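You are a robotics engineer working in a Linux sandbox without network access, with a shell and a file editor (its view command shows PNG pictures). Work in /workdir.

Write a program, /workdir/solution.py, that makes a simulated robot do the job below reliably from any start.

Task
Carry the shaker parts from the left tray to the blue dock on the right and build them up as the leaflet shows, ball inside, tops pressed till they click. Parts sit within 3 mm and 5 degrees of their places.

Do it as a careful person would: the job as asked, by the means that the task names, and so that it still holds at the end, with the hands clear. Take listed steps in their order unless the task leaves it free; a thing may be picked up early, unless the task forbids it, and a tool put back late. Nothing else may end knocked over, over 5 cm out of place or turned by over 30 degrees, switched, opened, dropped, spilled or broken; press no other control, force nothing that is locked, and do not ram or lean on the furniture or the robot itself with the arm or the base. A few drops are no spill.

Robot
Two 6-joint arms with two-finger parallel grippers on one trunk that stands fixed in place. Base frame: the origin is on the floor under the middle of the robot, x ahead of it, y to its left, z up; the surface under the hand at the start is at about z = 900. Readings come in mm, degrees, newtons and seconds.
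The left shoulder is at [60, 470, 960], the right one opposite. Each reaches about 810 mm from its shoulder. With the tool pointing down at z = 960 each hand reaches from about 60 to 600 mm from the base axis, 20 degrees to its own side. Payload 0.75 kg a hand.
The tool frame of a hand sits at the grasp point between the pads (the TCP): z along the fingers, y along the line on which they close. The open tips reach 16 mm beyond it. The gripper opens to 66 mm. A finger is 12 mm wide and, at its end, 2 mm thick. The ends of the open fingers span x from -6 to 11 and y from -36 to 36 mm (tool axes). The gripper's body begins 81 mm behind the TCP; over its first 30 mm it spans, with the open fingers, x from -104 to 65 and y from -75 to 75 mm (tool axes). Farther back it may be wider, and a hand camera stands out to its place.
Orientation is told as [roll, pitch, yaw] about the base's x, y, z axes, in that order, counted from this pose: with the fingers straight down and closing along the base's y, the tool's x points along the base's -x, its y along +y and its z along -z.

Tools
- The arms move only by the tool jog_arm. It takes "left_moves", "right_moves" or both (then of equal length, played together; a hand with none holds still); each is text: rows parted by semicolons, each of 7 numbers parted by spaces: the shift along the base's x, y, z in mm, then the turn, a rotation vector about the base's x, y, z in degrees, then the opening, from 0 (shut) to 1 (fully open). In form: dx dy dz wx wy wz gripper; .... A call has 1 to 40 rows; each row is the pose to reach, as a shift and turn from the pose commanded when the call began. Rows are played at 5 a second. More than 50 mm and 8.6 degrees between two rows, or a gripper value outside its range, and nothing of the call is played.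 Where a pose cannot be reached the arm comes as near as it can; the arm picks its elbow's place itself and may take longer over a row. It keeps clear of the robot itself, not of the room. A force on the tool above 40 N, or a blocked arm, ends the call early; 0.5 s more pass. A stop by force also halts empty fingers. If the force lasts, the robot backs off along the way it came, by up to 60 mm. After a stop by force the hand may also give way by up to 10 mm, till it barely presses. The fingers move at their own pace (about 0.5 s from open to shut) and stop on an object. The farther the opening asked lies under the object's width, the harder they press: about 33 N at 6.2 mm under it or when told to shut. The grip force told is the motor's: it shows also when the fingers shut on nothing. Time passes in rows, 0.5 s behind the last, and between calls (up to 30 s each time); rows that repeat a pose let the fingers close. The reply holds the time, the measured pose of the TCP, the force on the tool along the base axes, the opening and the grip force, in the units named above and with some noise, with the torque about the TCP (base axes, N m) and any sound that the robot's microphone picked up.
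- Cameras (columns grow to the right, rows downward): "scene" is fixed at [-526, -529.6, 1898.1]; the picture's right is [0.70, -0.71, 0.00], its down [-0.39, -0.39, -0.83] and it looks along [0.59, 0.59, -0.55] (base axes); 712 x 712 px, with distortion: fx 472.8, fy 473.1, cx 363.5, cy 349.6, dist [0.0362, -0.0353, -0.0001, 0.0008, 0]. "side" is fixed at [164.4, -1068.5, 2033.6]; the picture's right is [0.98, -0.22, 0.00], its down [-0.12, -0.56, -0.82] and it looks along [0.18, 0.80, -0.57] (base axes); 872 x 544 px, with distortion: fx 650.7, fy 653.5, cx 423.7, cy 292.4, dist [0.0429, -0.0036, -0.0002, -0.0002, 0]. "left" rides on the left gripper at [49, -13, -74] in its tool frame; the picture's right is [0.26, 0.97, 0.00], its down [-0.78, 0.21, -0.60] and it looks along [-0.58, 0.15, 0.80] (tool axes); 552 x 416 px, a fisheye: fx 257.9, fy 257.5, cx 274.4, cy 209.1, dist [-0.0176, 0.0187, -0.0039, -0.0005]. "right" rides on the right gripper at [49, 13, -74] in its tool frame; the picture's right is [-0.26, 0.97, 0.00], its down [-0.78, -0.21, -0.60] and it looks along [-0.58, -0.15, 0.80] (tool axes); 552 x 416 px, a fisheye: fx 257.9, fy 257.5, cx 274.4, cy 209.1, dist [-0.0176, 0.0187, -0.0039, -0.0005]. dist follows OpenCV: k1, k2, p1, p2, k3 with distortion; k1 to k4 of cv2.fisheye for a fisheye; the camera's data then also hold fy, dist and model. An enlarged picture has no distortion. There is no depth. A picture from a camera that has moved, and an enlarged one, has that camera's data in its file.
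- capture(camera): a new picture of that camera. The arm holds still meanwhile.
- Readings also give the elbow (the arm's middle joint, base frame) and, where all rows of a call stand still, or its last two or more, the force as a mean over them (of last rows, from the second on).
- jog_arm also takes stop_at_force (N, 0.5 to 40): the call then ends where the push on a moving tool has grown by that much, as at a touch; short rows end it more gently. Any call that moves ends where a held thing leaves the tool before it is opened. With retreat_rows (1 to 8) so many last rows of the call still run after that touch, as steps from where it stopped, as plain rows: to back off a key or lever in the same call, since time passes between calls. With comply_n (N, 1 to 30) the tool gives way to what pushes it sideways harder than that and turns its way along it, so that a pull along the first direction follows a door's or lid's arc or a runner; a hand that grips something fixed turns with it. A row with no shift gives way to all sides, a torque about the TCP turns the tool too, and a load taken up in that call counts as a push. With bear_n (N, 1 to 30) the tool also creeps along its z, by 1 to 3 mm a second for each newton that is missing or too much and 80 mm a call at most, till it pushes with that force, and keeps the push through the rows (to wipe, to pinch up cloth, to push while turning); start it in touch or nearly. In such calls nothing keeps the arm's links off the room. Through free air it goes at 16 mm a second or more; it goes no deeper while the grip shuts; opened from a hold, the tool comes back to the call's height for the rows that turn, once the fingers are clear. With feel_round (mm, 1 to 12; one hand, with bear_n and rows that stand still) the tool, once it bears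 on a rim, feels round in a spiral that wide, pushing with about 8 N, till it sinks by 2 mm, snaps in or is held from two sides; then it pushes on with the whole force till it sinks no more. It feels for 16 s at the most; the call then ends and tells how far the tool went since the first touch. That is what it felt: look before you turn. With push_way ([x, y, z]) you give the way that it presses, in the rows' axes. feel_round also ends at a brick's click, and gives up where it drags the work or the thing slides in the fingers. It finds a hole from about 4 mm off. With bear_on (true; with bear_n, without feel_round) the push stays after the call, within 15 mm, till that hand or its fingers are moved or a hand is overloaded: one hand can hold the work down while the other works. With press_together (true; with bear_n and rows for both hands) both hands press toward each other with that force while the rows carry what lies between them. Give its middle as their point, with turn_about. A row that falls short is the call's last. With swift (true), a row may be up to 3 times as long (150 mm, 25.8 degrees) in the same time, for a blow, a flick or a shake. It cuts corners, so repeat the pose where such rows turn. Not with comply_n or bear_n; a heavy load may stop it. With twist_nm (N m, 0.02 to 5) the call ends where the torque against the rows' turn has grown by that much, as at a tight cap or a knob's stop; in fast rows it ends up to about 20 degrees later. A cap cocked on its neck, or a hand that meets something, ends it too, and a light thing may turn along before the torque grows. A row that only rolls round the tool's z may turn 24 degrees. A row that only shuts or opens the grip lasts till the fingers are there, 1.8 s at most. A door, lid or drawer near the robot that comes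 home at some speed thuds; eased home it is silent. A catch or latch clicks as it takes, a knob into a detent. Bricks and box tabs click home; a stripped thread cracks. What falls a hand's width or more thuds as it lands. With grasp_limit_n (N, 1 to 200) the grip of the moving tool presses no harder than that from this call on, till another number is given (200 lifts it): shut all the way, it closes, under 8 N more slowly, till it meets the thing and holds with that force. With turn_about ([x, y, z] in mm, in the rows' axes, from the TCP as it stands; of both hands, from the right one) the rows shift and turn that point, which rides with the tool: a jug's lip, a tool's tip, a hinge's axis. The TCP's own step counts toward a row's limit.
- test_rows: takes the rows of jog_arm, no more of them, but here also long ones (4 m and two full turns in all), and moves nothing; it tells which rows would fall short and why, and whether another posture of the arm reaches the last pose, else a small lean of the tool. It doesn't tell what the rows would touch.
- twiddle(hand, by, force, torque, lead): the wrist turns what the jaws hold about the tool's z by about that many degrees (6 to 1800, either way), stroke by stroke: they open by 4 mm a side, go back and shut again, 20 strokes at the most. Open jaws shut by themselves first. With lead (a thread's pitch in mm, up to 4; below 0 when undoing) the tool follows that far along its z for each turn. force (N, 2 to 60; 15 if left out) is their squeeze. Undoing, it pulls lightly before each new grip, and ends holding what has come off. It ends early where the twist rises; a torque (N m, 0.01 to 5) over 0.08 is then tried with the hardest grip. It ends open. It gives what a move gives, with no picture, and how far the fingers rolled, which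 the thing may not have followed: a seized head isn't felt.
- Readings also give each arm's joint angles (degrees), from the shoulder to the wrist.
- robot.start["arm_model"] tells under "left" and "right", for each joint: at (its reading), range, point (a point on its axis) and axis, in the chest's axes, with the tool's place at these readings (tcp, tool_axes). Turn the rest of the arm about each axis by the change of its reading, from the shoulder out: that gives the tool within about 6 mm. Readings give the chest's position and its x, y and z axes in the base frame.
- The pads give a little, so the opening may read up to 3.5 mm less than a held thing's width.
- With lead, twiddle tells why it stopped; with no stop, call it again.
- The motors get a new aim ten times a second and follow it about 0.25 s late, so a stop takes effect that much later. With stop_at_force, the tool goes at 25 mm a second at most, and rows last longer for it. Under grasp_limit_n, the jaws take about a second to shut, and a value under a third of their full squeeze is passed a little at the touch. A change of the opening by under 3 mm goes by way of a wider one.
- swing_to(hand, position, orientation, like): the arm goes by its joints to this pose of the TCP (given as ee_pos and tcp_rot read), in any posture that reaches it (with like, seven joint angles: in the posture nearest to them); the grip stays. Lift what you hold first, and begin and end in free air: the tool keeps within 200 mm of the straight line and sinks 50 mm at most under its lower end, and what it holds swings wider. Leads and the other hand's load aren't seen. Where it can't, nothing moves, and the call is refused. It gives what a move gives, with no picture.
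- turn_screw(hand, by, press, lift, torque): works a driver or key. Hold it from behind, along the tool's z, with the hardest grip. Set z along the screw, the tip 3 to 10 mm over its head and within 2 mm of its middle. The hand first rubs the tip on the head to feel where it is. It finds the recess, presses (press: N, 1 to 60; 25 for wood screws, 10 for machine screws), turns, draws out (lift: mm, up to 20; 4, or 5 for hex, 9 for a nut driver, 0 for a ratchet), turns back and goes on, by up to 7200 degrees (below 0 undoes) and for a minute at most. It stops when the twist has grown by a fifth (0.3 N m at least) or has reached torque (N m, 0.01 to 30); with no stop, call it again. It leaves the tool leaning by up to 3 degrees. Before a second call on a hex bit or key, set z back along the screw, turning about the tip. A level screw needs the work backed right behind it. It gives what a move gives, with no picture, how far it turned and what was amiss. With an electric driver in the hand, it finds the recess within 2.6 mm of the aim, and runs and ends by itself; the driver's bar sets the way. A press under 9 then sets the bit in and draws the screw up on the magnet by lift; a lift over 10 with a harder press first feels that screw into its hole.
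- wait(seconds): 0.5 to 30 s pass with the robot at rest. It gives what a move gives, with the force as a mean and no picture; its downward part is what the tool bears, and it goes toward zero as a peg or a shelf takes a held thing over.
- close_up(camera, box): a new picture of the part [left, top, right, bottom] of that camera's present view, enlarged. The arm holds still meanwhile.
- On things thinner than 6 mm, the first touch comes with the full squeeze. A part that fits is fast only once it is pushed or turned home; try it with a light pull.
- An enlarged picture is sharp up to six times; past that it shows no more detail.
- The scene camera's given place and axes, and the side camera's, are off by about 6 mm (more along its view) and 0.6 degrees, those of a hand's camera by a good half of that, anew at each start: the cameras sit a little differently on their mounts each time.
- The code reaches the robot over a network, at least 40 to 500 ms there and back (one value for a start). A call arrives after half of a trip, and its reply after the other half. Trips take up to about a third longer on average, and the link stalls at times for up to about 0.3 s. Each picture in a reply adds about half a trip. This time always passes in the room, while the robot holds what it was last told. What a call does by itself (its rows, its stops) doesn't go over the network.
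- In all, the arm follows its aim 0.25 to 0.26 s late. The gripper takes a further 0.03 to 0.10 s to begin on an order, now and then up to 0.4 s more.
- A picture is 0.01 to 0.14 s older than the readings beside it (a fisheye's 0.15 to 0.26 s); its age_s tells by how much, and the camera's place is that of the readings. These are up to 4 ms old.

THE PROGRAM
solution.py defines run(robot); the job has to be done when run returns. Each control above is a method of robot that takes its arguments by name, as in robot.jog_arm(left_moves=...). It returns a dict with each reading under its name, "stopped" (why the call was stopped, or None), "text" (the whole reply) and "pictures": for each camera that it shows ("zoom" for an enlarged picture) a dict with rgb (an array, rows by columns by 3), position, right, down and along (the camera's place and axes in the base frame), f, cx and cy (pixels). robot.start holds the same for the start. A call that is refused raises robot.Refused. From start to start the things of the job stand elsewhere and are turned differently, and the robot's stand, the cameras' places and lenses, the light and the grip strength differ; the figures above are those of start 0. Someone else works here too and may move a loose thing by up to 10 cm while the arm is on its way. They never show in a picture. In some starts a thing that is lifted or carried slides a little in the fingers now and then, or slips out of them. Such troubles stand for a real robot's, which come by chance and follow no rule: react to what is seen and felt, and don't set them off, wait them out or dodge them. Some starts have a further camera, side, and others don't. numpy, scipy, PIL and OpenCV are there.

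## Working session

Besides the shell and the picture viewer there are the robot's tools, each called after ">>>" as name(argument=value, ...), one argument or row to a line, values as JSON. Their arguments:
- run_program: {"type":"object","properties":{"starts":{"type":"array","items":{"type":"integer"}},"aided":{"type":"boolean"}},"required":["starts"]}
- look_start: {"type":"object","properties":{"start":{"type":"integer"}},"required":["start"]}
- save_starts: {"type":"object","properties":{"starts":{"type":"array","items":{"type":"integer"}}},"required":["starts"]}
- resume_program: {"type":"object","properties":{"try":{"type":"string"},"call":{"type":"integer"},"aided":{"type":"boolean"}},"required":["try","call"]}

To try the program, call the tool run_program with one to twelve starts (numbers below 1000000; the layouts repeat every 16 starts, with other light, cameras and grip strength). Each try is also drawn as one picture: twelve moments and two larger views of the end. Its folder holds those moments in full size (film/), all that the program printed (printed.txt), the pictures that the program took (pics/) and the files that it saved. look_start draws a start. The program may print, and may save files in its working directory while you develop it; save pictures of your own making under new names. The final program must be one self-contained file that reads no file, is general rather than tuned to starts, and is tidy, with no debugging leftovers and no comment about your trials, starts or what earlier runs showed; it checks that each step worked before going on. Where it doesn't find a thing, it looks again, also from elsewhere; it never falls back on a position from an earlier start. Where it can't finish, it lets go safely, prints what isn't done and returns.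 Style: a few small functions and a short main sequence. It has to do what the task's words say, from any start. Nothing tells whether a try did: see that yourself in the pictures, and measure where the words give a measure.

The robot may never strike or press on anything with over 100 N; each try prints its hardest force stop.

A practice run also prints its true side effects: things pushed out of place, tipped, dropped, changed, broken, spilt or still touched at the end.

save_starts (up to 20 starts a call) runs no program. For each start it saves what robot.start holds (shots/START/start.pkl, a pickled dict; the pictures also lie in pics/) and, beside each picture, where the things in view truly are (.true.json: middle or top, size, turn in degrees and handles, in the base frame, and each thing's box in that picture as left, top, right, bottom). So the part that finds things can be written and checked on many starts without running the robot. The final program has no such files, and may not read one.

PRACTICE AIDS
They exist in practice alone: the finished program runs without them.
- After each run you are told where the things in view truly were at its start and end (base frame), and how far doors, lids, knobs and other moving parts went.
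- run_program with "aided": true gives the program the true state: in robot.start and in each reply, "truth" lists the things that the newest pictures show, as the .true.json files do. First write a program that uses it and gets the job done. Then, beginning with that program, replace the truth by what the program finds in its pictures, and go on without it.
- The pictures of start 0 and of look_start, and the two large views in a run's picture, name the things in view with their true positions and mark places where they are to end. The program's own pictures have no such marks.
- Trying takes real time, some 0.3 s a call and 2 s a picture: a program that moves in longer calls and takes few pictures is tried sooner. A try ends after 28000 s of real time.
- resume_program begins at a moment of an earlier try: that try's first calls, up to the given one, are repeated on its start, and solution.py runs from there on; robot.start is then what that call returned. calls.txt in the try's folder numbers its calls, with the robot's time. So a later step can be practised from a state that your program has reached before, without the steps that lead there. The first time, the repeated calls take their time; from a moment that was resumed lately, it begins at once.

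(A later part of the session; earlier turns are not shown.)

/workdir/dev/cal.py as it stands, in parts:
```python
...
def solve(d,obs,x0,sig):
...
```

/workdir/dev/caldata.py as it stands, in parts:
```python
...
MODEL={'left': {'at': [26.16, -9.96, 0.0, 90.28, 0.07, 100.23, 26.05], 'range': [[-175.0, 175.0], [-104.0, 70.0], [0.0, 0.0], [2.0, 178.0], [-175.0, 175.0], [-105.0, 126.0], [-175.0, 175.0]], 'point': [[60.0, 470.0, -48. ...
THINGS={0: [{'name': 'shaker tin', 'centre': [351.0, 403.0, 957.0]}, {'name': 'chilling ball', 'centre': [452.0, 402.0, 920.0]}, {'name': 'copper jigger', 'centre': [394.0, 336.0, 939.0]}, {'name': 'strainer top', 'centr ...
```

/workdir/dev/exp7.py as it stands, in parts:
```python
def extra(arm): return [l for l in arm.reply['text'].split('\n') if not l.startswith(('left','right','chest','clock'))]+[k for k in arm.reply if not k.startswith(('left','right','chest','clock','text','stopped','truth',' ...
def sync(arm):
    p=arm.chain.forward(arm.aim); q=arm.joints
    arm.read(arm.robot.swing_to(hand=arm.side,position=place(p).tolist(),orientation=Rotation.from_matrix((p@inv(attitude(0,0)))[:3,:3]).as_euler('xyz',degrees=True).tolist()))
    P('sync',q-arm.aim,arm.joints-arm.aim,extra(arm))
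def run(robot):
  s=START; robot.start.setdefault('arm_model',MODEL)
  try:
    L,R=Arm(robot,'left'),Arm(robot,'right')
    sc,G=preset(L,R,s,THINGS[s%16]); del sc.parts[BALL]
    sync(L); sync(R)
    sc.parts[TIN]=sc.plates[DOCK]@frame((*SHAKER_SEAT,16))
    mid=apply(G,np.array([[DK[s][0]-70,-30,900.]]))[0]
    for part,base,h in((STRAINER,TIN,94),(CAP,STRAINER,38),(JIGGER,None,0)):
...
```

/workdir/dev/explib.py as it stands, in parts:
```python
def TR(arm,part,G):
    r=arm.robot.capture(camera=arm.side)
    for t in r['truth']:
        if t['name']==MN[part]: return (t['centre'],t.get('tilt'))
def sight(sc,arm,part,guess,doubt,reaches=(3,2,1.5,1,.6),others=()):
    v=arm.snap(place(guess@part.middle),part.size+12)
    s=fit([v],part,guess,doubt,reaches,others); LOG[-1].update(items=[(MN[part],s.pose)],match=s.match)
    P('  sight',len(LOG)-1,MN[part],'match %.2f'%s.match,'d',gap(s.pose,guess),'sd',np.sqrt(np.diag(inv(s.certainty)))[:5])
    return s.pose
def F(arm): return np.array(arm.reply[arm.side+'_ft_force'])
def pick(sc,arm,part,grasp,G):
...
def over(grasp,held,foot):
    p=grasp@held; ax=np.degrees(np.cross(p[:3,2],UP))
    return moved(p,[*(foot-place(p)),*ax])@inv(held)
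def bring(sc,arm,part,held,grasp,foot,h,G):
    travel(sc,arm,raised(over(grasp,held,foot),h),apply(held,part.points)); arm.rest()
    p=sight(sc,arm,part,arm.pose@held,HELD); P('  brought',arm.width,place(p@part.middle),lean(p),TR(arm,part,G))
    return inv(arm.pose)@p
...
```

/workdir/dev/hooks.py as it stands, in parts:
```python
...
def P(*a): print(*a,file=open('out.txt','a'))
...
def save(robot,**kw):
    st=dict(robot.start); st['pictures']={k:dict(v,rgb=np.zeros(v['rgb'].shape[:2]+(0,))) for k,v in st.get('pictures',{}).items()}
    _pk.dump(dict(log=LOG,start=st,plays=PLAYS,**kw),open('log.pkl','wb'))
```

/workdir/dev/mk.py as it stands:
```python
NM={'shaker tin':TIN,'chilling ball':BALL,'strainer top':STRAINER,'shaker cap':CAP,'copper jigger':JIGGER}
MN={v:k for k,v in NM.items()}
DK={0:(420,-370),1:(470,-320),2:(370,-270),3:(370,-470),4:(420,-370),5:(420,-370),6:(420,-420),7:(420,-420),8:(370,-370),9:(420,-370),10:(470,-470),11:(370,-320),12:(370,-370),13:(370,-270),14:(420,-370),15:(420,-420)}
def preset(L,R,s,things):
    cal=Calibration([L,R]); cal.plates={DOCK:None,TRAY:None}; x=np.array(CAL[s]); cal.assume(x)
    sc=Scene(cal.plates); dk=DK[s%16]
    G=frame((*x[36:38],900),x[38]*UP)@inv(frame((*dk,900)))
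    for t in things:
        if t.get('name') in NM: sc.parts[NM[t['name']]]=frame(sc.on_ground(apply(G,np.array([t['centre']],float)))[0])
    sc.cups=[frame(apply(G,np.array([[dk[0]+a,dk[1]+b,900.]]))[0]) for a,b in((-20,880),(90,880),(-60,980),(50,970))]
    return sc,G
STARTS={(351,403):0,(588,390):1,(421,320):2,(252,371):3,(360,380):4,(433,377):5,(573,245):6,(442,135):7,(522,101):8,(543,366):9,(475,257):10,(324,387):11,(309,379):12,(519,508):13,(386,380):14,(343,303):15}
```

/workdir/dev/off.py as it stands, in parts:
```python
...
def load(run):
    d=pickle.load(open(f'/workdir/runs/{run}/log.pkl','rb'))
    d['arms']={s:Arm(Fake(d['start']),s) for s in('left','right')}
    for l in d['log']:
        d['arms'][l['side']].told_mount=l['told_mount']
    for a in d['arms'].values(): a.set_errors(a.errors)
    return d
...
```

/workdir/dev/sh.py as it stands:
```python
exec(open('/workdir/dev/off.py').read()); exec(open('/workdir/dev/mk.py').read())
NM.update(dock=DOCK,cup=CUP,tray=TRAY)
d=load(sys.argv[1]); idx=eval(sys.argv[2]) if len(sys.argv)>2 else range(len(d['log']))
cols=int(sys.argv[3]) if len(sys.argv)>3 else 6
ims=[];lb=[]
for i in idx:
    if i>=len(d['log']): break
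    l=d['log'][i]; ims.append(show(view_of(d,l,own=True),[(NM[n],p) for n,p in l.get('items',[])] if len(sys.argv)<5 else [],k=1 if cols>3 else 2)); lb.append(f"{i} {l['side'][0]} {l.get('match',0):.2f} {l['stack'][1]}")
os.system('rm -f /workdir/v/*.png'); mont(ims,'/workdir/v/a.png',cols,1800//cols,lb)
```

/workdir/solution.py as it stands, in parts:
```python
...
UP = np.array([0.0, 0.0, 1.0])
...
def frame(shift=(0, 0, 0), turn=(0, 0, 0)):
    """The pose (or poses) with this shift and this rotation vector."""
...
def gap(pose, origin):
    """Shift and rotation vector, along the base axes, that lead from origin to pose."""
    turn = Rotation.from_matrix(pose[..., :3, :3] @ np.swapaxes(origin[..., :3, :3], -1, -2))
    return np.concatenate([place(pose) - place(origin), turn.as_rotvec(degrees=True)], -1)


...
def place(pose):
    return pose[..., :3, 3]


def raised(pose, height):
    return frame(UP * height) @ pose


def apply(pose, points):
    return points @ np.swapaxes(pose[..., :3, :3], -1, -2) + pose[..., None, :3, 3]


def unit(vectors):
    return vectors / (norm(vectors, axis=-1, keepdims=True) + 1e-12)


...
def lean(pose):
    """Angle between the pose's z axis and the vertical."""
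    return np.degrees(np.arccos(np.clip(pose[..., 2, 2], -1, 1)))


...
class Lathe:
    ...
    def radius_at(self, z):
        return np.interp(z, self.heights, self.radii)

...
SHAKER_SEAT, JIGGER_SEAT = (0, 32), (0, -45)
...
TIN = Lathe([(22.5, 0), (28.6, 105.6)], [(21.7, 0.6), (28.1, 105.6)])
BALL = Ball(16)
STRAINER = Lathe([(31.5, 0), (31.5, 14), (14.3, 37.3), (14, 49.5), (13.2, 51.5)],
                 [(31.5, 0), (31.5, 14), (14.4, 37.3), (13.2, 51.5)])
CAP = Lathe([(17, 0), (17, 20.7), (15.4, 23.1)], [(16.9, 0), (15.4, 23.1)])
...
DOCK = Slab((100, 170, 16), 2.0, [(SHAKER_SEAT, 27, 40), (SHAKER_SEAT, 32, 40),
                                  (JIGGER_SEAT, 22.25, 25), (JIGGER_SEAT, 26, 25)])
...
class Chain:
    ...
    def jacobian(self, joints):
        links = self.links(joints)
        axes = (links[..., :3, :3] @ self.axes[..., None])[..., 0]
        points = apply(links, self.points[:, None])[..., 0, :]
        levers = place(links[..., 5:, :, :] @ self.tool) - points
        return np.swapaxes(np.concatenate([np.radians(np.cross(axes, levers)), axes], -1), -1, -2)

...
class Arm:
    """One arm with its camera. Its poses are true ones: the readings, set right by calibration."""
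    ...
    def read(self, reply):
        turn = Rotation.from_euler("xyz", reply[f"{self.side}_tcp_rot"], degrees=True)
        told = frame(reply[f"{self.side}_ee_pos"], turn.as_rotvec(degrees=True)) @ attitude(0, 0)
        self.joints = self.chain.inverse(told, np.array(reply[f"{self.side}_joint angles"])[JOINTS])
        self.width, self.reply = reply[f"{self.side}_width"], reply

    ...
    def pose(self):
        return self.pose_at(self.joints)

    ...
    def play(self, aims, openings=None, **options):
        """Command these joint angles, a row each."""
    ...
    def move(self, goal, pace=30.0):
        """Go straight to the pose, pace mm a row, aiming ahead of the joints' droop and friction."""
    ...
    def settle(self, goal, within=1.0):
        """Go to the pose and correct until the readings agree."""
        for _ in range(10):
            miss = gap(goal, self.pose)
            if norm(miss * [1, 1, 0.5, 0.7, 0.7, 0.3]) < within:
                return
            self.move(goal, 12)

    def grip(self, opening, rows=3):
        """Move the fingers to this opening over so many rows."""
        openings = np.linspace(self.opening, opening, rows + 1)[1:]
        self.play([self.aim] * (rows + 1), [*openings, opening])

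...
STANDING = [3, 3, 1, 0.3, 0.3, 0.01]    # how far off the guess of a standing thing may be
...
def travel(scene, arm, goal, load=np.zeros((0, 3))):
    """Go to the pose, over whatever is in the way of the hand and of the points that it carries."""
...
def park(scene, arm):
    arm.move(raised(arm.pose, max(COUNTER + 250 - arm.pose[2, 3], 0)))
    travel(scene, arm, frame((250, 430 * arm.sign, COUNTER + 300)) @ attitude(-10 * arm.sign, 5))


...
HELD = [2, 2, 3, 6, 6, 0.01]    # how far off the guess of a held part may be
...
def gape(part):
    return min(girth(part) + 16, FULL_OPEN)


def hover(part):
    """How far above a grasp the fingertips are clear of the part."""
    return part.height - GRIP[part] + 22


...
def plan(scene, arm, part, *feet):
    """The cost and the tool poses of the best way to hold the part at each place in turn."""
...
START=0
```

```bash
cd /workdir && cat runs/014_start0/out.txt | cut -c1-420; python dev/sh.py 014_start0 "range(18)"
```

```text
sync [0.   0.45 0.25 0.   0.03 0.  ] [ 0.01  0.43  0.26 -0.    0.03  0.01] []
sync [0.   0.45 0.25 0.   0.03 0.  ] [-0.1   0.44  0.32  0.02  0.06 -0.09] []
strainer top
  sight 0 strainer top match 0.68 d [-1.37  2.96  0.15  0.02  0.01 -0.  ] sd [0.13 0.14 0.53 0.2  0.22]
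  sight 1 strainer top match 0.78 d [-0.18 -0.1  -0.03  0.01 -0.05 -0.  ] sd [0.13 0.13 0.33 0.18 0.21]
  down [ 0.42 -0.43  4.85 -0.02 -0.23 -0.17]
  at [-0.14 -0.15 -1.31  0.08 -0.08  0.08]
  sight 2 strainer top match 0.72 d [-0.01  0.48  0.64 -0.03 -0.08 -0.  ] sd [0.14 0.13 0.29 0.19 0.23]
  width 26.4 28.245901639344265 31.3 [-0.17  0.26 -1.34  0.01 -0.01  0.06]
  sight 3 strainer top match 0.81 d [-0.14  0.05  1.21 -0.59 -0.16 -0.  ] sd [0.13 0.14 0.29 0.27 0.32]
  sight 4 strainer top match 0.84 d [0.31 0.   0.45 0.08 0.11 0.  ] sd [0.14 0.14 0.28 0.32 0.3 ]
  lifted 26.4 [363.57 218.58 965.39] 0.5630791445187325 ([365.0, 210.0, 964.0], 1)
  sight 5 strainer top match 0.83 d [ 0.48  0.38 -0.17  0.32  0.1  -0.  ] sd [0.13 0.15 0.26 0.34 0.24]
  brought 26.4 [355.45 -23.38 941.08] 1.7704656938695482 ([352.0, -32.0, 941.0], 2)
   down [-0.67 -1.34  0.52 -0.16 -0.18 -0.11]
  opened [-1.11 -1.03 -1.32 -0.38 -0.2  -0.08] ([350.0, -35.0, 926.0], 0) []
  sight 6 strainer top match 0.69 d [-0.3  -1.64  0.21 -0.04  0.03  0.  ] sd [0.17 0.15 0.35 0.19 0.2 ]
([350.0, -35.0, 926.0], 0)
  sight 7 shaker tin match 0.71 d [-0.47  0.31 -0.15 -0.08  0.64 -0.  ] sd [0.35 0.41 0.37 0.25 0.2 ]
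  sight 8 strainer top match 0.76 d [ 0.02 -2.87  0.42  0.15 -0.07 -0.  ] sd [0.12 0.11 0.33 0.17 0.17]
  sight 9 strainer top match 0.73 d [ 0.03 -0.16  0.24  0.09 -0.01 -0.  ] sd [0.13 0.12 0.35 0.17 0.18]
  down [-1.02  1.47  8.8   0.34 -0.28  0.23]
  at [-0.68 -0.34 -0.02  0.19  0.2  -0.03]
  sight 10 strainer top match 0.77 d [-0.01 -0.07  0.34  0.04 -0.01 -0.  ] sd [0.15 0.13 0.27 0.2  0.2 ]
  width 26.4 28.245901639344265 31.0 [-0.09 -0.84 -0.57  0.01 -0.05  0.07]
  sight 11 strainer top match 0.81 d [ 0.67 -0.39  0.46  0.33 -0.22 -0.  ] sd [0.17 0.17 0.3  0.31 0.28]
  sight 12 strainer top match 0.81 d [-0.1  -0.1   0.16 -0.01  0.07 -0.  ] sd [0.14 0.14 0.32 0.27 0.28]
  lifted 26.4 [354.01 -31.02 967.46] 0.5763246452642165 ([351.0, -36.0, 966.0], 0)
  sight 13 strainer top match 0.85 d [-0.15  0.05  0.19  0.06  0.16  0.  ] sd [0.13 0.16 0.34 0.28 0.3 ]
  brought 26.4 [ 429.41 -331.42 1080.09] 0.41795214792126223 ([422.0, -338.0, 1079.0], 1)
  sight 14 strainer top match 0.84 d [ 0.04  0.1   0.2  -0.01  0.1   0.  ] sd [0.14 0.15 0.34 0.28 0.32]
  sight 15 shaker tin match 0.03 d [ 0.21 -0.16  0.    0.    0.   -0.  ] sd [1.33 1.66 1.   1.   1.  ]
   start [-0.25 -0.19 22.18 -0.13 -0.04  0.09]
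   creep 4 [-1.21 -0.59 20.27 -0.3   0.21  0.12] [7.8 3.4 3.8]
   creep 2 [-1.3  -0.57 18.56 -0.33  0.31  0.11] [7.5 3.2 3.4]
   creep 0 [-1.4  -0.65 15.86 -0.33  0.31  0.09] [8.4 2.7 3.3]
   creep -2 [-1.7  -0.73 13.76 -0.33  0.3   0.17] [7.4 3.4 3.2]
   creep -4 [-2.09 -1.01 12.89 -0.27  0.11  0.15] [7.6 2.  2.6]
   creep -6 [-2.39 -1.1  12.82 -0.2  -0.07  0.13] [7.  2.8 4.6]
   creep -8 [-2.8  -0.89 12.46 -0.1  -0.36  0.11] [8.1 3.5 6. ]
   creep -10 [-2.81 -0.78 12.29 -0.04 -0.54  0.1 ] [6.5 2.  7.3]
   creep -12 [-3.   -0.97 11.83  0.05 -0.83  0.08] [5.9 1.9 7.8]
   creep -14 [-3.9  -1.46 11.27  0.12 -1.02  0.06] [6.1 2.3 9.6]
   creep -16 [-4.59 -1.64  8.23  0.03 -0.73  0.05] [4.9 1.6 3.1]
   creep -18 [-4.49 -1.73  6.63  0.02 -0.74  0.14] [4.5 1.8 5.1]
   creep -20 [-3.89 -1.31  5.37  0.12 -1.02  0.11] [6.2 2.2 9.9]
   creep -22 [-3.39 -1.21  5.2   0.18 -1.21  0.1 ] [ 6.2  2.6 10.8]
   creep -24 [-3.69 -1.3   5.05  0.31 -1.59  0.08] [ 5.7  2.1 13.6]
  sight 16 strainer top match 0.82 d [ 0.64  0.36  0.45  0.34 -1.07 -0.  ] sd [0.13 0.16 0.33 0.31 0.31]
([419.0, -338.0, 1040.0], 3) []
  bear 4 [-4.38 -1.5   5.26  0.37 -1.46  0.08] [1.2 1.2 6.7] 26.4 [] ([418.0, -338.0, 1040.0], 2)
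  bear 8 [-3.97 -1.4   4.51  0.56 -1.72  0.06] [ 5.3  2.7 12.7] 26.4 ['heard: snap', 'heard'] ([418.0, -338.0, 1039.0], 1)
  bear 12 [-4.27 -1.59  4.49  0.72 -2.19  0.03] [ 5.7  2.3 15.3] 26.4 [] ([418.0, -338.0, 1039.0], 1)
  bear 16 [-3.57 -1.38  4.31  1.01 -3.04 -0.02] [ 6.4  1.8 20.9] 26.4 [] ([419.0, -338.0, 1039.0], 1)
  bear 20 [-3.47 -1.48  4.26  1.39 -3.87  0.03] [ 2.9  2.2 22.7] 26.4 [] ([419.0, -338.0, 1039.0], 0)
  bear 25 [-3.16 -1.58  3.94  1.58 -4.44 -0.  ] [ 6.1  2.6 30.2] 26.4 [] ([419.0, -338.0, 1039.0], 0)
  bear 30 [-3.26 -1.67  2.03  1.77 -5.01 -0.05] [ 5.4  1.8 33.7] 26.4 [] ([419.0, -338.0, 1039.0], 0)
  sight 17 strainer top match 0.48 d [-0.65 -0.24  1.08 -0.93  1.03 -0.  ] sd [0.35 0.34 0.35 0.46 0.44]
  rest [-3.46 -1.67  2.03  1.77 -5.01 -0.05] [ 4.7  1.6 34. ]
  opened [ -4.82  -2.1  -11.28   1.07  -2.91  -0.24] ([419.0, -338.0, 1039.0], 0) []Traceback (most recent call last):
  File "/workdir/dev/sh.py", line 3, in <module>
    d=load(sys.argv[1]); idx=eval(sys.argv[2]) if len(sys.argv)>2 else range(len(d['log']))
  File "<string>", line 13, in load
  File "/workdir/src/d_arm.py", line 92, in __init__
    self.lens = robot.capture(camera=side)["pictures"][side]
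                ~~~~~~~~~~~~~~~~~~~~~~~~~~~~~~~~~~~~~~^^^^^^
KeyError: 'left'
```

View /workdir/v/a.png

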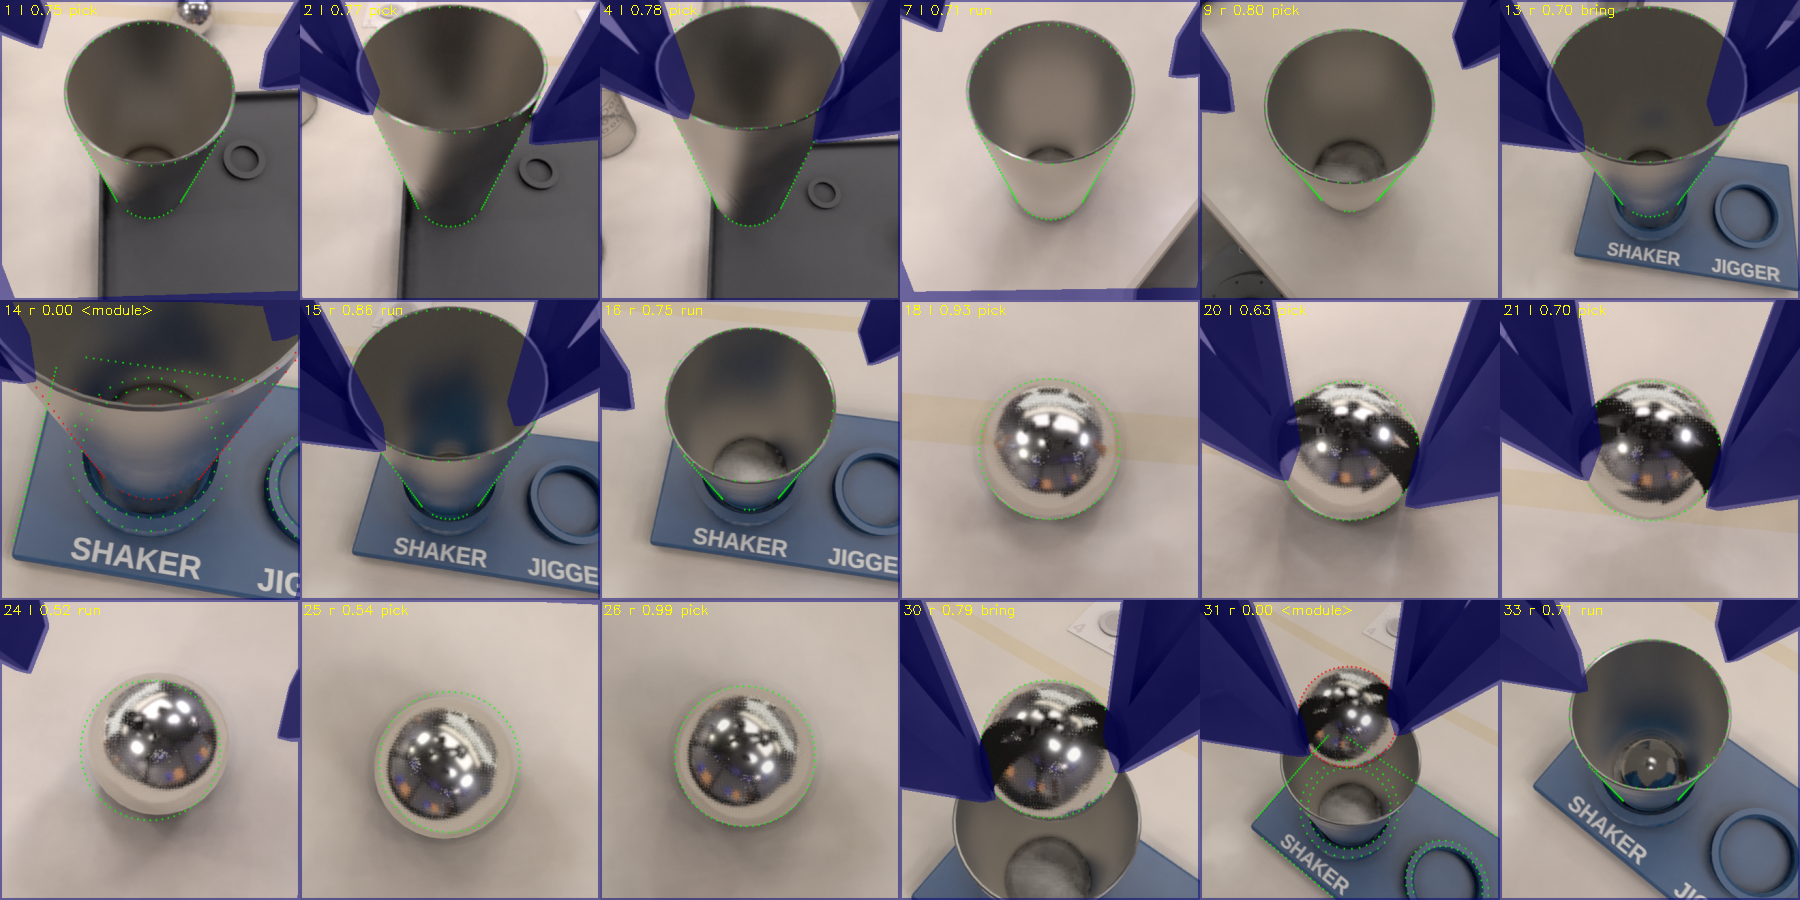

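```bash
cd /workdir && python - <<'E'
p='/workdir/dev/off.py'; s=open(p).read()
s=s.replace("    d['arms']={s:Arm","    if 'left' not in d['start']['pictures']: d['start']['pictures']=pickle.load(open('/workdir/shots/0/start.pkl','rb'))['pictures']\n    d['arms']={s:Arm")
open(p,'w').write(s)
s=open('/workdir/dev/exp7.py').read()
open('/workdir/dev/explib.py','a').write(s[:s.index('def run(robot)')]+'''
def nudge(arm,step): arm.play([arm.aim+np.linalg.solve(arm.chain.jacobian(arm.joints+arm.offsets),step)])
def lower(arm,goal,step=1.5,v=True):
    H=[];A=[]
    while True:
        miss=gap(goal,arm.pose); H.append(-miss[2]); A.append(arm.aim)
        if v: P('     low',-miss,F(arm),*extra(arm))
        if miss[2]>3 or (len(H)>4 and H[-5]-H[-1]<1.5): break
        nudge(arm,np.r_[.7*miss[:2],-step,.5*miss[3:]])
    return A[-5]
def handover(sc,L,part,mid,G):
        c,(a,b)=plan(sc,L,part,place(sc.parts[part]),mid)
        held=pick(sc,L,part,a,G)
        held=bring(sc,L,part,held,b,mid,30,G); goal=over(b,held,mid)
        L.settle(raised(goal,20),3); L.move(raised(goal,10),3); L.play([lower(L,goal,v=False)]); P('   down',gap(L.pose,goal))
        L.grip(gape(part),6); P('  opened',gap(L.pose,goal),TR(L,part,G),extra(L))
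        L.move(raised(goal,hover(part)),10); sc.parts[part]=sight(sc,L,part,frame(mid),STANDING); P(TR(L,part,G))
        park(sc,L)
''')
E
cat > dev/exp8.py <<'E'
def run(robot):
  s=START; robot.start.setdefault('arm_model',MODEL)
  try:
    L,R=Arm(robot,'left'),Arm(robot,'right')
    sc,G=preset(L,R,s,THINGS[s%16]); del sc.parts[BALL]
    sync(L); sync(R)
    sc.parts[TIN]=sc.plates[DOCK]@frame((*SHAKER_SEAT,16)); P('seat',place(sc.parts[TIN]))
    mid=apply(G,np.array([[DK[s][0]-70,-30,900.]]))[0]
    for part,base,h in((STRAINER,TIN,97.5),(CAP,STRAINER,38)):
        P(MN[part]); TAG[0]=MN[part]
        handover(sc,L,part,mid,G)
        top=lambda: place(sc.parts[base]@frame(UP*base.height))
        tgt=top()+UP*(h-base.height)
        c,(a,b)=plan(sc,R,part,place(sc.parts[part]),tgt)
        R.grip(66,1); travel(sc,R,raised(b,25)); R.settle(raised(b,22),2); sc.parts[base]=sight(sc,R,base,sc.parts[base],[2,2,1,1,1,.01]); P('TOP empty',top())
        held=pick(sc,R,part,a,G)
        back=-unit(np.cross(b[:3,1],UP))*(part.radius+base.radius_at(base.height)+15)
        for off in[(0,0),(1,0),(-1,0),(0,1),(0,-1),(2,0),(-2,0),(0,2),(0,-2),(3,0),(-3,0),(0,0)]:
            if off==(0,0) and norm(place(R.pose)-place(b))>150: held=bring(sc,R,part,held,b,tgt+back,35,G)
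            R.settle(raised(over(b,held,tgt+back),30),3)
            p=sight(sc,R,part,R.pose@held,HELD); held=inv(R.pose)@p
            sc.parts[base]=sight(sc,R,base,sc.parts[base],[2,2,1,1,1,.01],others=[(part,p)]); P('TOP aside',top(),TR(R,base,G))
            tgt=top()+UP*(h-base.height); goal=over(b,held,tgt+[*off,0])
            R.move(raised(goal,40)); R.move(raised(goal,28),4); a0=lower(R,goal,v=off==(0,0)); P('PROBE',off,gap(R.pose,goal),F(R),TR(R,part,G),TR(R,base,G))
            if off==(0,0) and 'second' in locals(): break
            second=1
            R.play([a0]); R.move(raised(goal,35),5)
        del second
        a1=R.aim; J=R.chain.jacobian(R.joints+R.offsets); TAG[0]='press'
        for n in range(2,27,2):
            tau=np.degrees(J[2])*-n/1000
            R.play([a1+np.degrees(tau/np.array([80,80,80,20,20,20]))]*3); P('  press',n,gap(R.pose,goal),F(R),R.reply.get('right_mean force'),R.reply['right_ft_torque'],R.width,R.reply.get('heard'),TR(R,part,G))
            if F(R)[2]>26: break
        R.play(np.linspace(R.aim,a0,6)); P('  unloaded',gap(R.pose,goal),F(R))
        p=sight(sc,R,part,R.pose@held,HELD)
        R.grip(gape(part),6); P('  opened',gap(R.pose,goal),TR(R,part,G),extra(R))
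        R.move(raised(goal,hover(part)+10),10); P('  up',gap(R.pose,goal)); R.grip(66,1)
        sc.parts[part]=sight(sc,R,part,p,HELD); P(TR(R,part,G),place(sc.parts[part]),lean(sc.parts[part]))
        park(sc,R)
  finally: save(robot)
E
(cat src/*.py dev/hooks.py dev/caldata.py dev/mk.py dev/explib.py dev/exp8.py; echo START=0) > solution.py && python -c "import solution"
```

```text
(no output)
```

>>> resume_program(
  try="013_start0",
  call=171,
  aided=true,
)

```text
start 0: the program ran to its end; ended at 1320 s after 830 calls; force stops 0; side effects: none; picture: runs/015_start0/film.png
truly, at the start (base frame, mm): shaker tin middle [351.0, 403.0, 957.0], turned -86.0 degrees; chilling ball middle [452.0, 402.0, 920.0], turned -67.0 degrees; copper jigger middle [394.0, 336.0, 939.0], turned 103.0 degrees; strainer top middle [365.0, 209.0, 930.0], turned -6.0 degrees; shaker cap middle [574.0, 373.0, 911.0], turned 25.0 degrees; drying tray middle [402.0, 311.0, 906.0], turned -86.0 degrees; plastic cup middle [400.0, 510.0, 944.0], turned -90.0 degrees; shaker dock middle [420.0, -370.0, 920.0], turned -90.0 degrees; plastic cup middle [510.0, 510.0, 944.0], turned 10.0 degrees; plastic cup middle [360.0, 610.0, 944.0], turned 60.0 degrees; plastic cup middle [470.0, 600.0, 944.0], turned -40.0 degrees; lane two send button middle [621.0, 202.0, 902.0], slid to -0.0 (shut 0.0, open 2.0); lane one send button middle [650.0, 437.0, 902.0], slid to -0.0 (shut 0.0, open 2.0); lane five send button middle [629.0, -494.0, 902.0], slid to -0.0 (shut 0.0, open 2.0); sponge middle [370.0, -810.0, 916.0]; jigger middle [600.0, 630.0, 944.0], turned -90.0 degrees
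truly, at the end (base frame, mm): shaker tin middle [421.0, -338.0, 969.0], turned -170.0 degrees; copper jigger middle [394.0, 336.0, 939.0], turned 103.0 degrees; strainer top middle [421.0, -338.0, 1039.0], turned -57.0 degrees; shaker cap middle [421.0, -338.0, 1062.0], turned -58.0 degrees; plastic cup middle [400.0, 510.0, 944.0], turned -90.0 degrees; plastic cup middle [360.0, 610.0, 944.0], turned 60.0 degrees; shaker dock middle [420.0, -370.0, 920.0], turned -90.0 degrees; drying tray middle [402.0, 311.0, 906.0], turned -86.0 degrees; plastic cup middle [510.0, 510.0, 944.0], turned 10.0 degrees; plastic cup middle [470.0, 600.0, 944.0], turned -40.0 degrees; tall glass middle [400.0, 740.0, 975.0], turned -90.0 degrees
truly, parts that move: lane two send button slides from 0 (shut) to 2 (open) mm: -0 at the start, -0 to -0 on the way, -0 at the end; lane one send button slides from 0 (shut) to 2 (open) mm: -0 at the start, -0 to -0 on the way, -0 at the end; lane five send button slides from 0 (shut) to 2 (open) mm: -0 at the start, -0 to -0 on the way, -0 at the end; lane three send button slides from 0 (shut) to 2 (open) mm: -0 at the start, -0 to -0 on the way, -0 at the end; lane four send button slides from 0 (shut) to 2 (open) mm: -0 at the start, -0 to -0 on the way, -0 at the end; shaker lid turns from 0 (shut) to 100 (open) degrees: 100 at the start, 100 to 100 on the way, 100 at the end
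```

```bash
cd /workdir && grep -vE "^  (sight|down|at|width|lifted|brought)" runs/015_start0/out.txt | cut -c1-220
```

```text
sync [0.   0.45 0.25 0.   0.03 0.  ] [ 0.01  0.43  0.26 -0.    0.03  0.01] []
sync [0.   0.45 0.25 0.   0.03 0.  ] [-0.12  0.5   0.26  0.02  0.06 -0.11] []
seat [ 428.12 -331.7   916.  ]
strainer top
   down [-1.14  0.31  7.51 -0.32 -0.08 -0.09]
  opened [-0.93 -0.34 12.18 -0.59 -0.23 -0.06] ([352.0, -34.0, 926.0], 0) []
([352.0, -34.0, 926.0], 0)
TOP empty [ 428.42 -331.7  1021.53]
TOP aside [ 427.98 -331.23 1021.46] ([421.0, -338.0, 969.0], 0)
     low [-0.18  1.21 28.63  0.02  0.05  0.09] [6.2 2.6 3. ]
     low [-0.16  0.52 26.61 -0.01  0.15 -0.02] [6.9 2.3 3.6]
     low [ 0.29 -0.69 24.73  0.08  0.17 -0.03] [6.8 3.1 2.4]
     low [ 0.79 -0.56 21.14  0.06 -0.05 -0.07] [8.2 3.6 2.8]
     low [ 0.29 -0.85 19.43  0.03  0.05 -0.08] [8.6 2.  4.1]
     low [-0.21 -0.83 17.73  0.03  0.05 -0.1 ] [7.4 2.9 4. ]
     low [-0.13  0.28 16.85  0.07 -0.03 -0.11] [6.5 2.7 3.2]
     low [-0.95  0.2  16.   -0.15 -0.01  0.08] [6.6 2.7 3.3]
     low [-0.75  0.3  15.92 -0.12 -0.11  0.17] [5.8 2.  2.5]
     low [-0.45  0.2  15.83 -0.09 -0.2   0.07] [4.2 3.  2. ]
     low [-0.13 -0.21 15.26  0.03 -0.27  0.06] [4.6 3.1 3.5]
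     low [-0.02 -0.3  13.55  0.   -0.17  0.05] [5.6 1.1 3.6]
     low [-0.31 -0.48 11.33 -0.03 -0.08  0.04] [5.5 2.4 2.5]
     low [ 0.09 -0.18 10.65  0.   -0.18  0.13] [5.3 1.4 3.7]
     low [ 0.39 -0.18  9.66  0.04 -0.27  0.12] [4.8 1.9 3.3]
     low [-0.11  0.54  8.28  0.19 -0.11  0.12] [ 1.6  1.  -0.1]
     low [-0.31  0.64  8.18  0.2  -0.11  0.12] [2.  1.3 1.1]
     low [-0.11  0.74  7.39  0.24 -0.18 -0.29] [4.9 1.4 2.9]
     low [-0.01  0.25  6.26  0.11 -0.12 -0.3 ] [2.6 1.4 1.5]
     low [-0.7  -0.34  3.62 -0.05  0.04 -0.31] [3.6 2.  2.2]
     low [-0.    0.07  3.05  0.01 -0.17  0.07] [3. 2. 3.]
     low [ 0.11 -0.03  1.85  0.01 -0.18  0.16] [4.8 1.7 4.6]
     low [ 0.41  0.07  1.47  0.04 -0.27  0.15] [ 5.3  1.3 10.9]
     low [ 0.42 -0.03  1.48  0.13 -0.24  0.16] [3.3 2.2 9.6]
     low [ 0.32 -0.13  1.41  0.2  -0.43  0.15] [ 4.7  2.5 12.2]
     low [ 0.23 -0.44  1.44  0.32 -0.5   0.14] [ 5.4  2.1 14.6]
PROBE (0, 0) [ 0.23 -0.44  1.44  0.32 -0.5   0.14] [ 5.4  2.1 14.6] ([421.0, -337.0, 1040.0], 0) ([421.0, -337.0, 969.0], 0)
TOP aside [ 427.91 -331.35 1021.43] ([421.0, -338.0, 969.0], 0)
PROBE (1, 0) [-0.43  0.08  1.63  0.14 -0.43  0.04] [6.4 3.1 7.3] ([421.0, -337.0, 1040.0], 0) ([421.0, -338.0, 969.0], 0)
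TOP aside [ 428.29 -331.23 1021.48] ([421.0, -338.0, 969.0], 0)
PROBE (-1, 0) [-0.04 -0.34 16.97 -0.12 -0.28  0.16] [5.2 1.6 3.7] ([420.0, -338.0, 1055.0], 1) ([421.0, -338.0, 969.0], 0)
TOP aside [ 428.3  -331.3  1021.46] ([421.0, -338.0, 969.0], 0)
PROBE (0, 1) [-0.12 -0.32  1.36  0.13 -0.48 -0.07] [ 4.4  1.9 11.9] ([421.0, -337.0, 1040.0], 1) ([421.0, -337.0, 969.0], 0)
TOP aside [ 428.09 -331.15 1021.41] ([421.0, -338.0, 969.0], 0)
PROBE (0, -1) [-0.1  -0.5   8.61  0.06 -0.17  0.  ] [4.1 1.3 4.8] ([421.0, -339.0, 1047.0], 0) ([421.0, -338.0, 969.0], 0)
TOP aside [ 428.16 -331.36 1021.39] ([421.0, -338.0, 969.0], 0)
PROBE (2, 0) [ 0.76  0.32  1.6   0.1  -0.21 -0.25] [ 3.7  0.7 10.4] ([423.0, -337.0, 1040.0], 2) ([421.0, -338.0, 969.0], 0)
TOP aside [ 428.33 -331.9  1021.38] ([421.0, -338.0, 969.0], 0)
PROBE (-2, 0) [-0.03 -0.14  1.7   0.19 -0.48 -0.02] [7.4 2.8 7.5] ([419.0, -338.0, 1040.0], 1) ([420.0, -338.0, 969.0], 1)
TOP aside [ 427.86 -332.13 1021.28] ([420.0, -338.0, 969.0], 0)
PROBE (0, 2) [-0.69 -0.23 22.3   0.3  -0.3   0.07] [0.7 0.1 1.7] ([420.0, -336.0, 1060.0], 0) ([420.0, -338.0, 969.0], 0)
TOP aside [ 427.91 -332.38 1021.27] ([420.0, -338.0, 969.0], 0)
PROBE (0, -2) [ 0.05  0.24 15.73  0.08 -0.26  0.11] [3.4 0.2 1.9] ([421.0, -340.0, 1054.0], 0) ([420.0, -338.0, 969.0], 0)
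TOP aside [ 427.81 -332.36 1021.25] ([420.0, -338.0, 969.0], 0)
PROBE (3, 0) [-0.45  0.04  8.92  0.11 -0.34  0.05] [ 4.6  2.7 10.3] ([423.0, -338.0, 1047.0], 1) ([420.0, -338.0, 969.0], 0)
TOP aside [ 427.94 -332.25 1021.28] ([420.0, -338.0, 969.0], 0)
PROBE (-3, 0) [ 0.29  0.05  8.69  0.13 -0.31  0.04] [5.5 2.6 8.8] ([418.0, -338.0, 1047.0], 1) ([421.0, -338.0, 969.0], 1)
TOP aside [ 428.   -332.52 1021.28] ([420.0, -338.0, 969.0], 0)
     low [ 0.36 -1.03 27.73  0.04  0.06  0.04] [2.4 0.8 3.9]
     low [ 0.77 -0.92 25.93  0.05  0.06  0.03] [1.8 1.  2.6]
     low [-0.07  0.41 24.41  0.02  0.18 -0.08] [2.5 1.  3. ]
     low [-0.26  0.43 22.   -0.01  0.27 -0.09] [3.5 1.5 3.4]
     low [ 0.24  0.63 20.62  0.03  0.17 -0.01] [2.1 1.1 2.3]
     low [ 0.85  0.65 16.53  0.06  0.08 -0.04] [2.8 1.3 2.3]
     low [ 0.15  0.47 13.78 -0.13  0.34 -0.06] [3.9 2.2 3.3]
     low [ 0.48 -0.23 12.37 -0.12  0.34 -0.17] [5.4 1.8 3.1]
     low [ 0.79 -0.41  7.98 -0.19  0.2   0.08] [5.9 3.4 4.1]
     low [ 1.09 -0.3   6.48 -0.19  0.19  0.17] [6.9 2.9 3.6]
     low [ 0.47  0.22  4.45 -0.32  0.26  0.25] [7.1 2.3 2.9]
     low [ 0.18  0.33  1.71 -0.11  0.03 -0.18] [6.3 2.3 4. ]
     low [-0.23  0.33  1.65 -0.02 -0.25 -0.2 ] [6.4 2.7 3.6]
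     low [-0.32  0.33  1.57  0.08 -0.22 -0.19] [6.7 2.1 5.9]
     low [-0.33  0.33  1.57  0.01 -0.36  0.09] [5.1 2.  5.9]
     low [-0.23  0.33  1.47  0.01 -0.37  0.19] [5.  3.1 7.7]
PROBE (0, 0) [-0.23  0.33  1.47  0.01 -0.37  0.19] [5.  3.1 7.7] ([421.0, -338.0, 1040.0], 1) ([420.0, -338.0, 969.0], 0)
  press 2 [-0.7  -0.39  1.83  0.26 -0.5   0.1 ] [ 6.7  2.4 12.5] [7.21, 2.78, 12.09] [0.09, 0.06, 0.02] 26.4 None ([420.0, -339.0, 1040.0], 1)
  press 4 [-1.8  -0.48  0.9   0.19 -0.31  0.1 ] [ 5.4  1.4 16.7] [5.69, 2.27, 15.93] [0.24, -0.02, -0.02] 26.4 snap ([419.0, -338.0, 1039.0], 1)
  press 6 [-2.2  -0.78  0.89  0.16 -0.21  0.11] [ 4.   0.9 20.1] [4.85, 1.83, 19.97] [0.28, -0.19, -0.01] 26.4 None ([419.0, -339.0, 1039.0], 1)
  press 8 [-2.69 -0.97  0.49  0.16 -0.21  0.1 ] [ 8.8  3.4 29.9] [9.13, 3.08, 30.32] [0.04, 0.08, 0.04] 26.4 None ([418.0, -339.0, 1039.0], 1)
  unloaded [-4.53 -0.45  1.61 -0.09  0.24  0.13] [-4.2 -1.9 -6. ]
  opened [-3.55 -0.56  3.12 -0.18 -0.11  0.11] ([420.0, -339.0, 1039.0], 0) []
  up [ 0.01  0.01 38.86  0.2  -0.08 -0.17]
([420.0, -339.0, 1039.0], 0) [ 427.53 -332.56 1013.8 ] 0.43511929188836485
shaker cap
   down [-1.19 -0.36 14.7  -0.31 -0.13  0.18]
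  opened [-1.59 -2.01 16.45 -0.74 -0.39  0.06] ([351.0, -41.0, 911.0], 0) []
([351.0, -41.0, 911.0], 0)
TOP empty [ 427.39 -332.75 1065.1 ]
TOP aside [ 427.68 -332.01 1065.11] ([420.0, -339.0, 1039.0], 0)
     low [ 0.34  0.32 26.98  0.14 -0.02 -0.07] [2.9 1.  3.7]
     low [ 0.64  0.34 24.75  0.02  0.05 -0.08] [3.2 1.8 3.4]
     low [ 0.55  0.16 22.02 -0.04  0.23  0.01] [4.2 2.8 4.3]
     low [ 0.35  0.19 18.9  -0.1   0.42 -0.01] [5.2 1.7 3.9]
     low [ 0.65  0.3  18.51 -0.07  0.34 -0.12] [4.1 1.1 3.8]
     low [ 1.15  0.25 12.17 -0.28  0.36  0.04] [6.5 2.6 4.9]
     low [ 0.95  0.38 10.08 -0.28  0.36  0.12] [5.8 3.4 3.6]
     low [ 0.44  1.01  6.7  -0.18  0.39  0.19] [7.9 2.2 4.6]
     low [-0.04 -0.09  6.41 -0.15  0.3   0.08] [8.2 2.2 2.7]
     low [ 0.16 -0.07  4.72 -0.12  0.2   0.06] [7.1 2.7 3.9]
     low [-0.24 -0.16  2.93 -0.12  0.2   0.05] [8.7 2.7 3.5]
     low [ 0.37 -0.04  1.55 -0.05  0.02  0.03] [7.2 1.9 4.5]
     low [-0.44 -0.13  1.3   0.05 -0.27  0.01] [7.1 1.6 5.3]
     low [-0.64 -0.12  1.33  0.11 -0.45 -0.  ] [6.9 2.2 6.4]
     low [-0.55 -0.02  1.34  0.14 -0.55 -0.01] [6.3 2.  6.8]
     low [-0.63 -0.03  1.39  0.36 -0.58 -0.11] [1.9 0.  3.4]
PROBE (0, 0) [-0.63 -0.03  1.39  0.36 -0.58 -0.11] [1.9 0.  3.4] ([420.0, -338.0, 1064.0], 2) ([420.0, -339.0, 1039.0], 0)
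TOP aside [ 427.74 -331.83 1065.03] ([420.0, -339.0, 1039.0], 0)
PROBE (1, 0) [-0.51 -0.05  1.06  0.03 -0.23 -0.  ] [3.4 1.2 8.8] ([421.0, -338.0, 1063.0], 2) ([421.0, -339.0, 1039.0], 0)
TOP aside [ 428.16 -331.81 1065.04] ([421.0, -339.0, 1039.0], 0)
PROBE (-1, 0) [-0.25 -0.15  0.81  0.14 -0.56  0.07] [3.7 1.4 9.7] ([419.0, -338.0, 1063.0], 2) ([419.0, -338.0, 1039.0], 1)
TOP aside [ 428.2  -331.81 1065.04] ([381.0, -353.0, 1070.0], 2)
PROBE (0, 1) [-0.23 -0.04  0.37  0.17 -0.47 -0.08] [1.7 1.7 6.2] ([421.0, -337.0, 1063.0], 1) ([421.0, -337.0, 1039.0], 1)
TOP aside [ 428.42 -331.9  1065.05] ([381.0, -354.0, 1069.0], 1)
PROBE (0, -1) [-1.22 -0.26 21.63  0.23 -0.42 -0.16] [0.3 1.2 0.5] ([420.0, -340.0, 1084.0], 2) ([421.0, -340.0, 1060.0], 2)
TOP aside [ 428.28 -331.93 1065.03] ([380.0, -352.0, 1070.0], 1)
PROBE (2, 0) [ 0.24 -0.31  0.43  0.09 -0.44  0.07] [ 1.8  2.4 10.8] ([423.0, -338.0, 1063.0], 1) ([423.0, -338.0, 1039.0], 1)
TOP aside [ 428.01 -331.94 1065.13] ([420.0, -339.0, 1039.0], 0)
PROBE (-2, 0) [ 0.41 -0.23  0.31  0.2  -0.46  0.25] [ 5.5  2.1 14.6] ([419.0, -338.0, 1062.0], 1) ([419.0, -338.0, 1039.0], 0)
TOP aside [ 427.8  -331.73 1065.13] ([379.0, -355.0, 1070.0], 2)
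PROBE (0, 2) [ 0.05 -0.29  0.51  0.34 -0.59 -0.04] [3.5 1.7 8.6] ([420.0, -336.0, 1063.0], 1) ([420.0, -337.0, 1039.0], 1)
TOP aside [ 428.19 -331.35 1065.22] ([379.0, -354.0, 1070.0], 1)
PROBE (0, -2) [-1.13  0.62 18.79  0.34 -0.11  0.17] [4.4 4.7 3.7] ([420.0, -339.0, 1081.0], 1) ([420.0, -339.0, 1057.0], 1)
TOP aside [ 427.51 -330.48 1065.13] ([420.0, -337.0, 1039.0], 0)
PROBE (3, 0) [-0.08 -0.96 19.86  0.18 -0.36 -0.13] [4.3 1.2 3.3] ([423.0, -337.0, 1082.0], 1) ([420.0, -337.0, 1039.0], 0)
TOP aside [ 427.04 -330.53 1065.19] ([420.0, -337.0, 1039.0], 0)
PROBE (-3, 0) [-0.46 -0.27 13.67  0.03 -0.58  0.04] [5.2 1.1 8. ] ([416.0, -337.0, 1076.0], 2) ([420.0, -337.0, 1039.0], 0)
TOP aside [ 427.18 -330.64 1065.33] ([420.0, -337.0, 1039.0], 0)
     low [ 0.01  0.18 24.11  0.01  0.    0.09] [3.5 0.6 3.6]
     low [ 0.21  0.2  22.51  0.02 -0.    0.17] [1.8 1.6 3.1]
     low [ 0.1   0.32 20.68 -0.11  0.07  0.16] [4.5 1.5 3.8]
     low [ 0.3   0.33 19.88 -0.11  0.07  0.16] [3.7 1.  3.7]
     low [ 0.7   0.54 18.18 -0.1   0.07  0.14] [4.1 1.9 3.9]
     low [ 1.11  0.36 15.38 -0.1   0.08 -0.08] [4.1 1.3 3.1]
     low [ 0.31  0.09 12.46 -0.15  0.27 -0.09] [5.1 2.9 4.1]
     low [ 0.01 -0.09  9.53 -0.21  0.46 -0.11] [6.7 2.8 3.1]
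     low [ 0.42 -0.18  7.93 -0.21  0.46 -0.12] [5.4 2.4 3.3]
     low [ 1.23  0.15  4.59  0.05  0.34 -0.25] [6.3 3.2 3.3]
     low [ 0.73  0.07  2.38  0.01  0.43 -0.17] [6.8 3.4 4.3]
     low [-0.06 -0.62  1.32  0.11  0.14 -0.19] [7.4 3.1 4.8]
     low [-0.27 -0.81  1.14  0.08 -0.08 -0.01] [8.  2.9 5.9]
     low [-0.38 -0.6   1.13  0.01 -0.21  0.08] [7.3 1.9 5.9]
     low [-0.31 -0.09  1.06  0.01 -0.53  0.27] [6.2 1.3 7.5]
PROBE (0, 0) [-0.31 -0.09  1.06  0.01 -0.53  0.27] [6.2 1.3 7.5] ([420.0, -337.0, 1063.0], 2) ([420.0, -337.0, 1039.0], 0)
  press 2 [-0.91 -0.38  0.78  0.05 -0.63  0.26] [ 4.   1.3 10.9] [5.23, 1.9, 10.6] [0.08, -0.01, -0.01] 32.4 None ([419.0, -337.0, 1063.0], 2)
  press 4 [-1.62 -0.27 -0.03  0.02 -0.53  0.25] [ 4.3  0.7 13.9] [4.65, 1.12, 13.76] [0.21, -0.12, 0.02] 32.4 snap ([418.0, -337.0, 1062.0], 2)
  press 6 [-2.42 -0.57  0.27  0.02 -0.52  0.16] [ 8.1  2.2 22.4] [7.77, 2.47, 21.88] [0.05, 0.1, 0.01] 32.4 None ([417.0, -337.0, 1063.0], 2)
  press 8 [-2.7  -0.57  0.2   0.21 -0.46  0.06] [ 6.5  2.1 26.5] [7.09, 2.23, 27.63] [0.01, 0.14, -0.05] 32.4 None ([417.0, -337.0, 1063.0], 2)
  unloaded [-4.1  -0.81  3.73  0.11  0.15 -0.08] [-4.9 -1.7 -6.9]
  opened [-3.08 -1.43  5.44  0.08 -0.08 -0.08] ([421.0, -338.0, 1062.0], 0) []
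  up [-1.77 -0.29 39.29  0.02  0.21  0.12]
([421.0, -338.0, 1062.0], 0) [ 424.71 -331.58 1057.61] 1.1224759430900237
```

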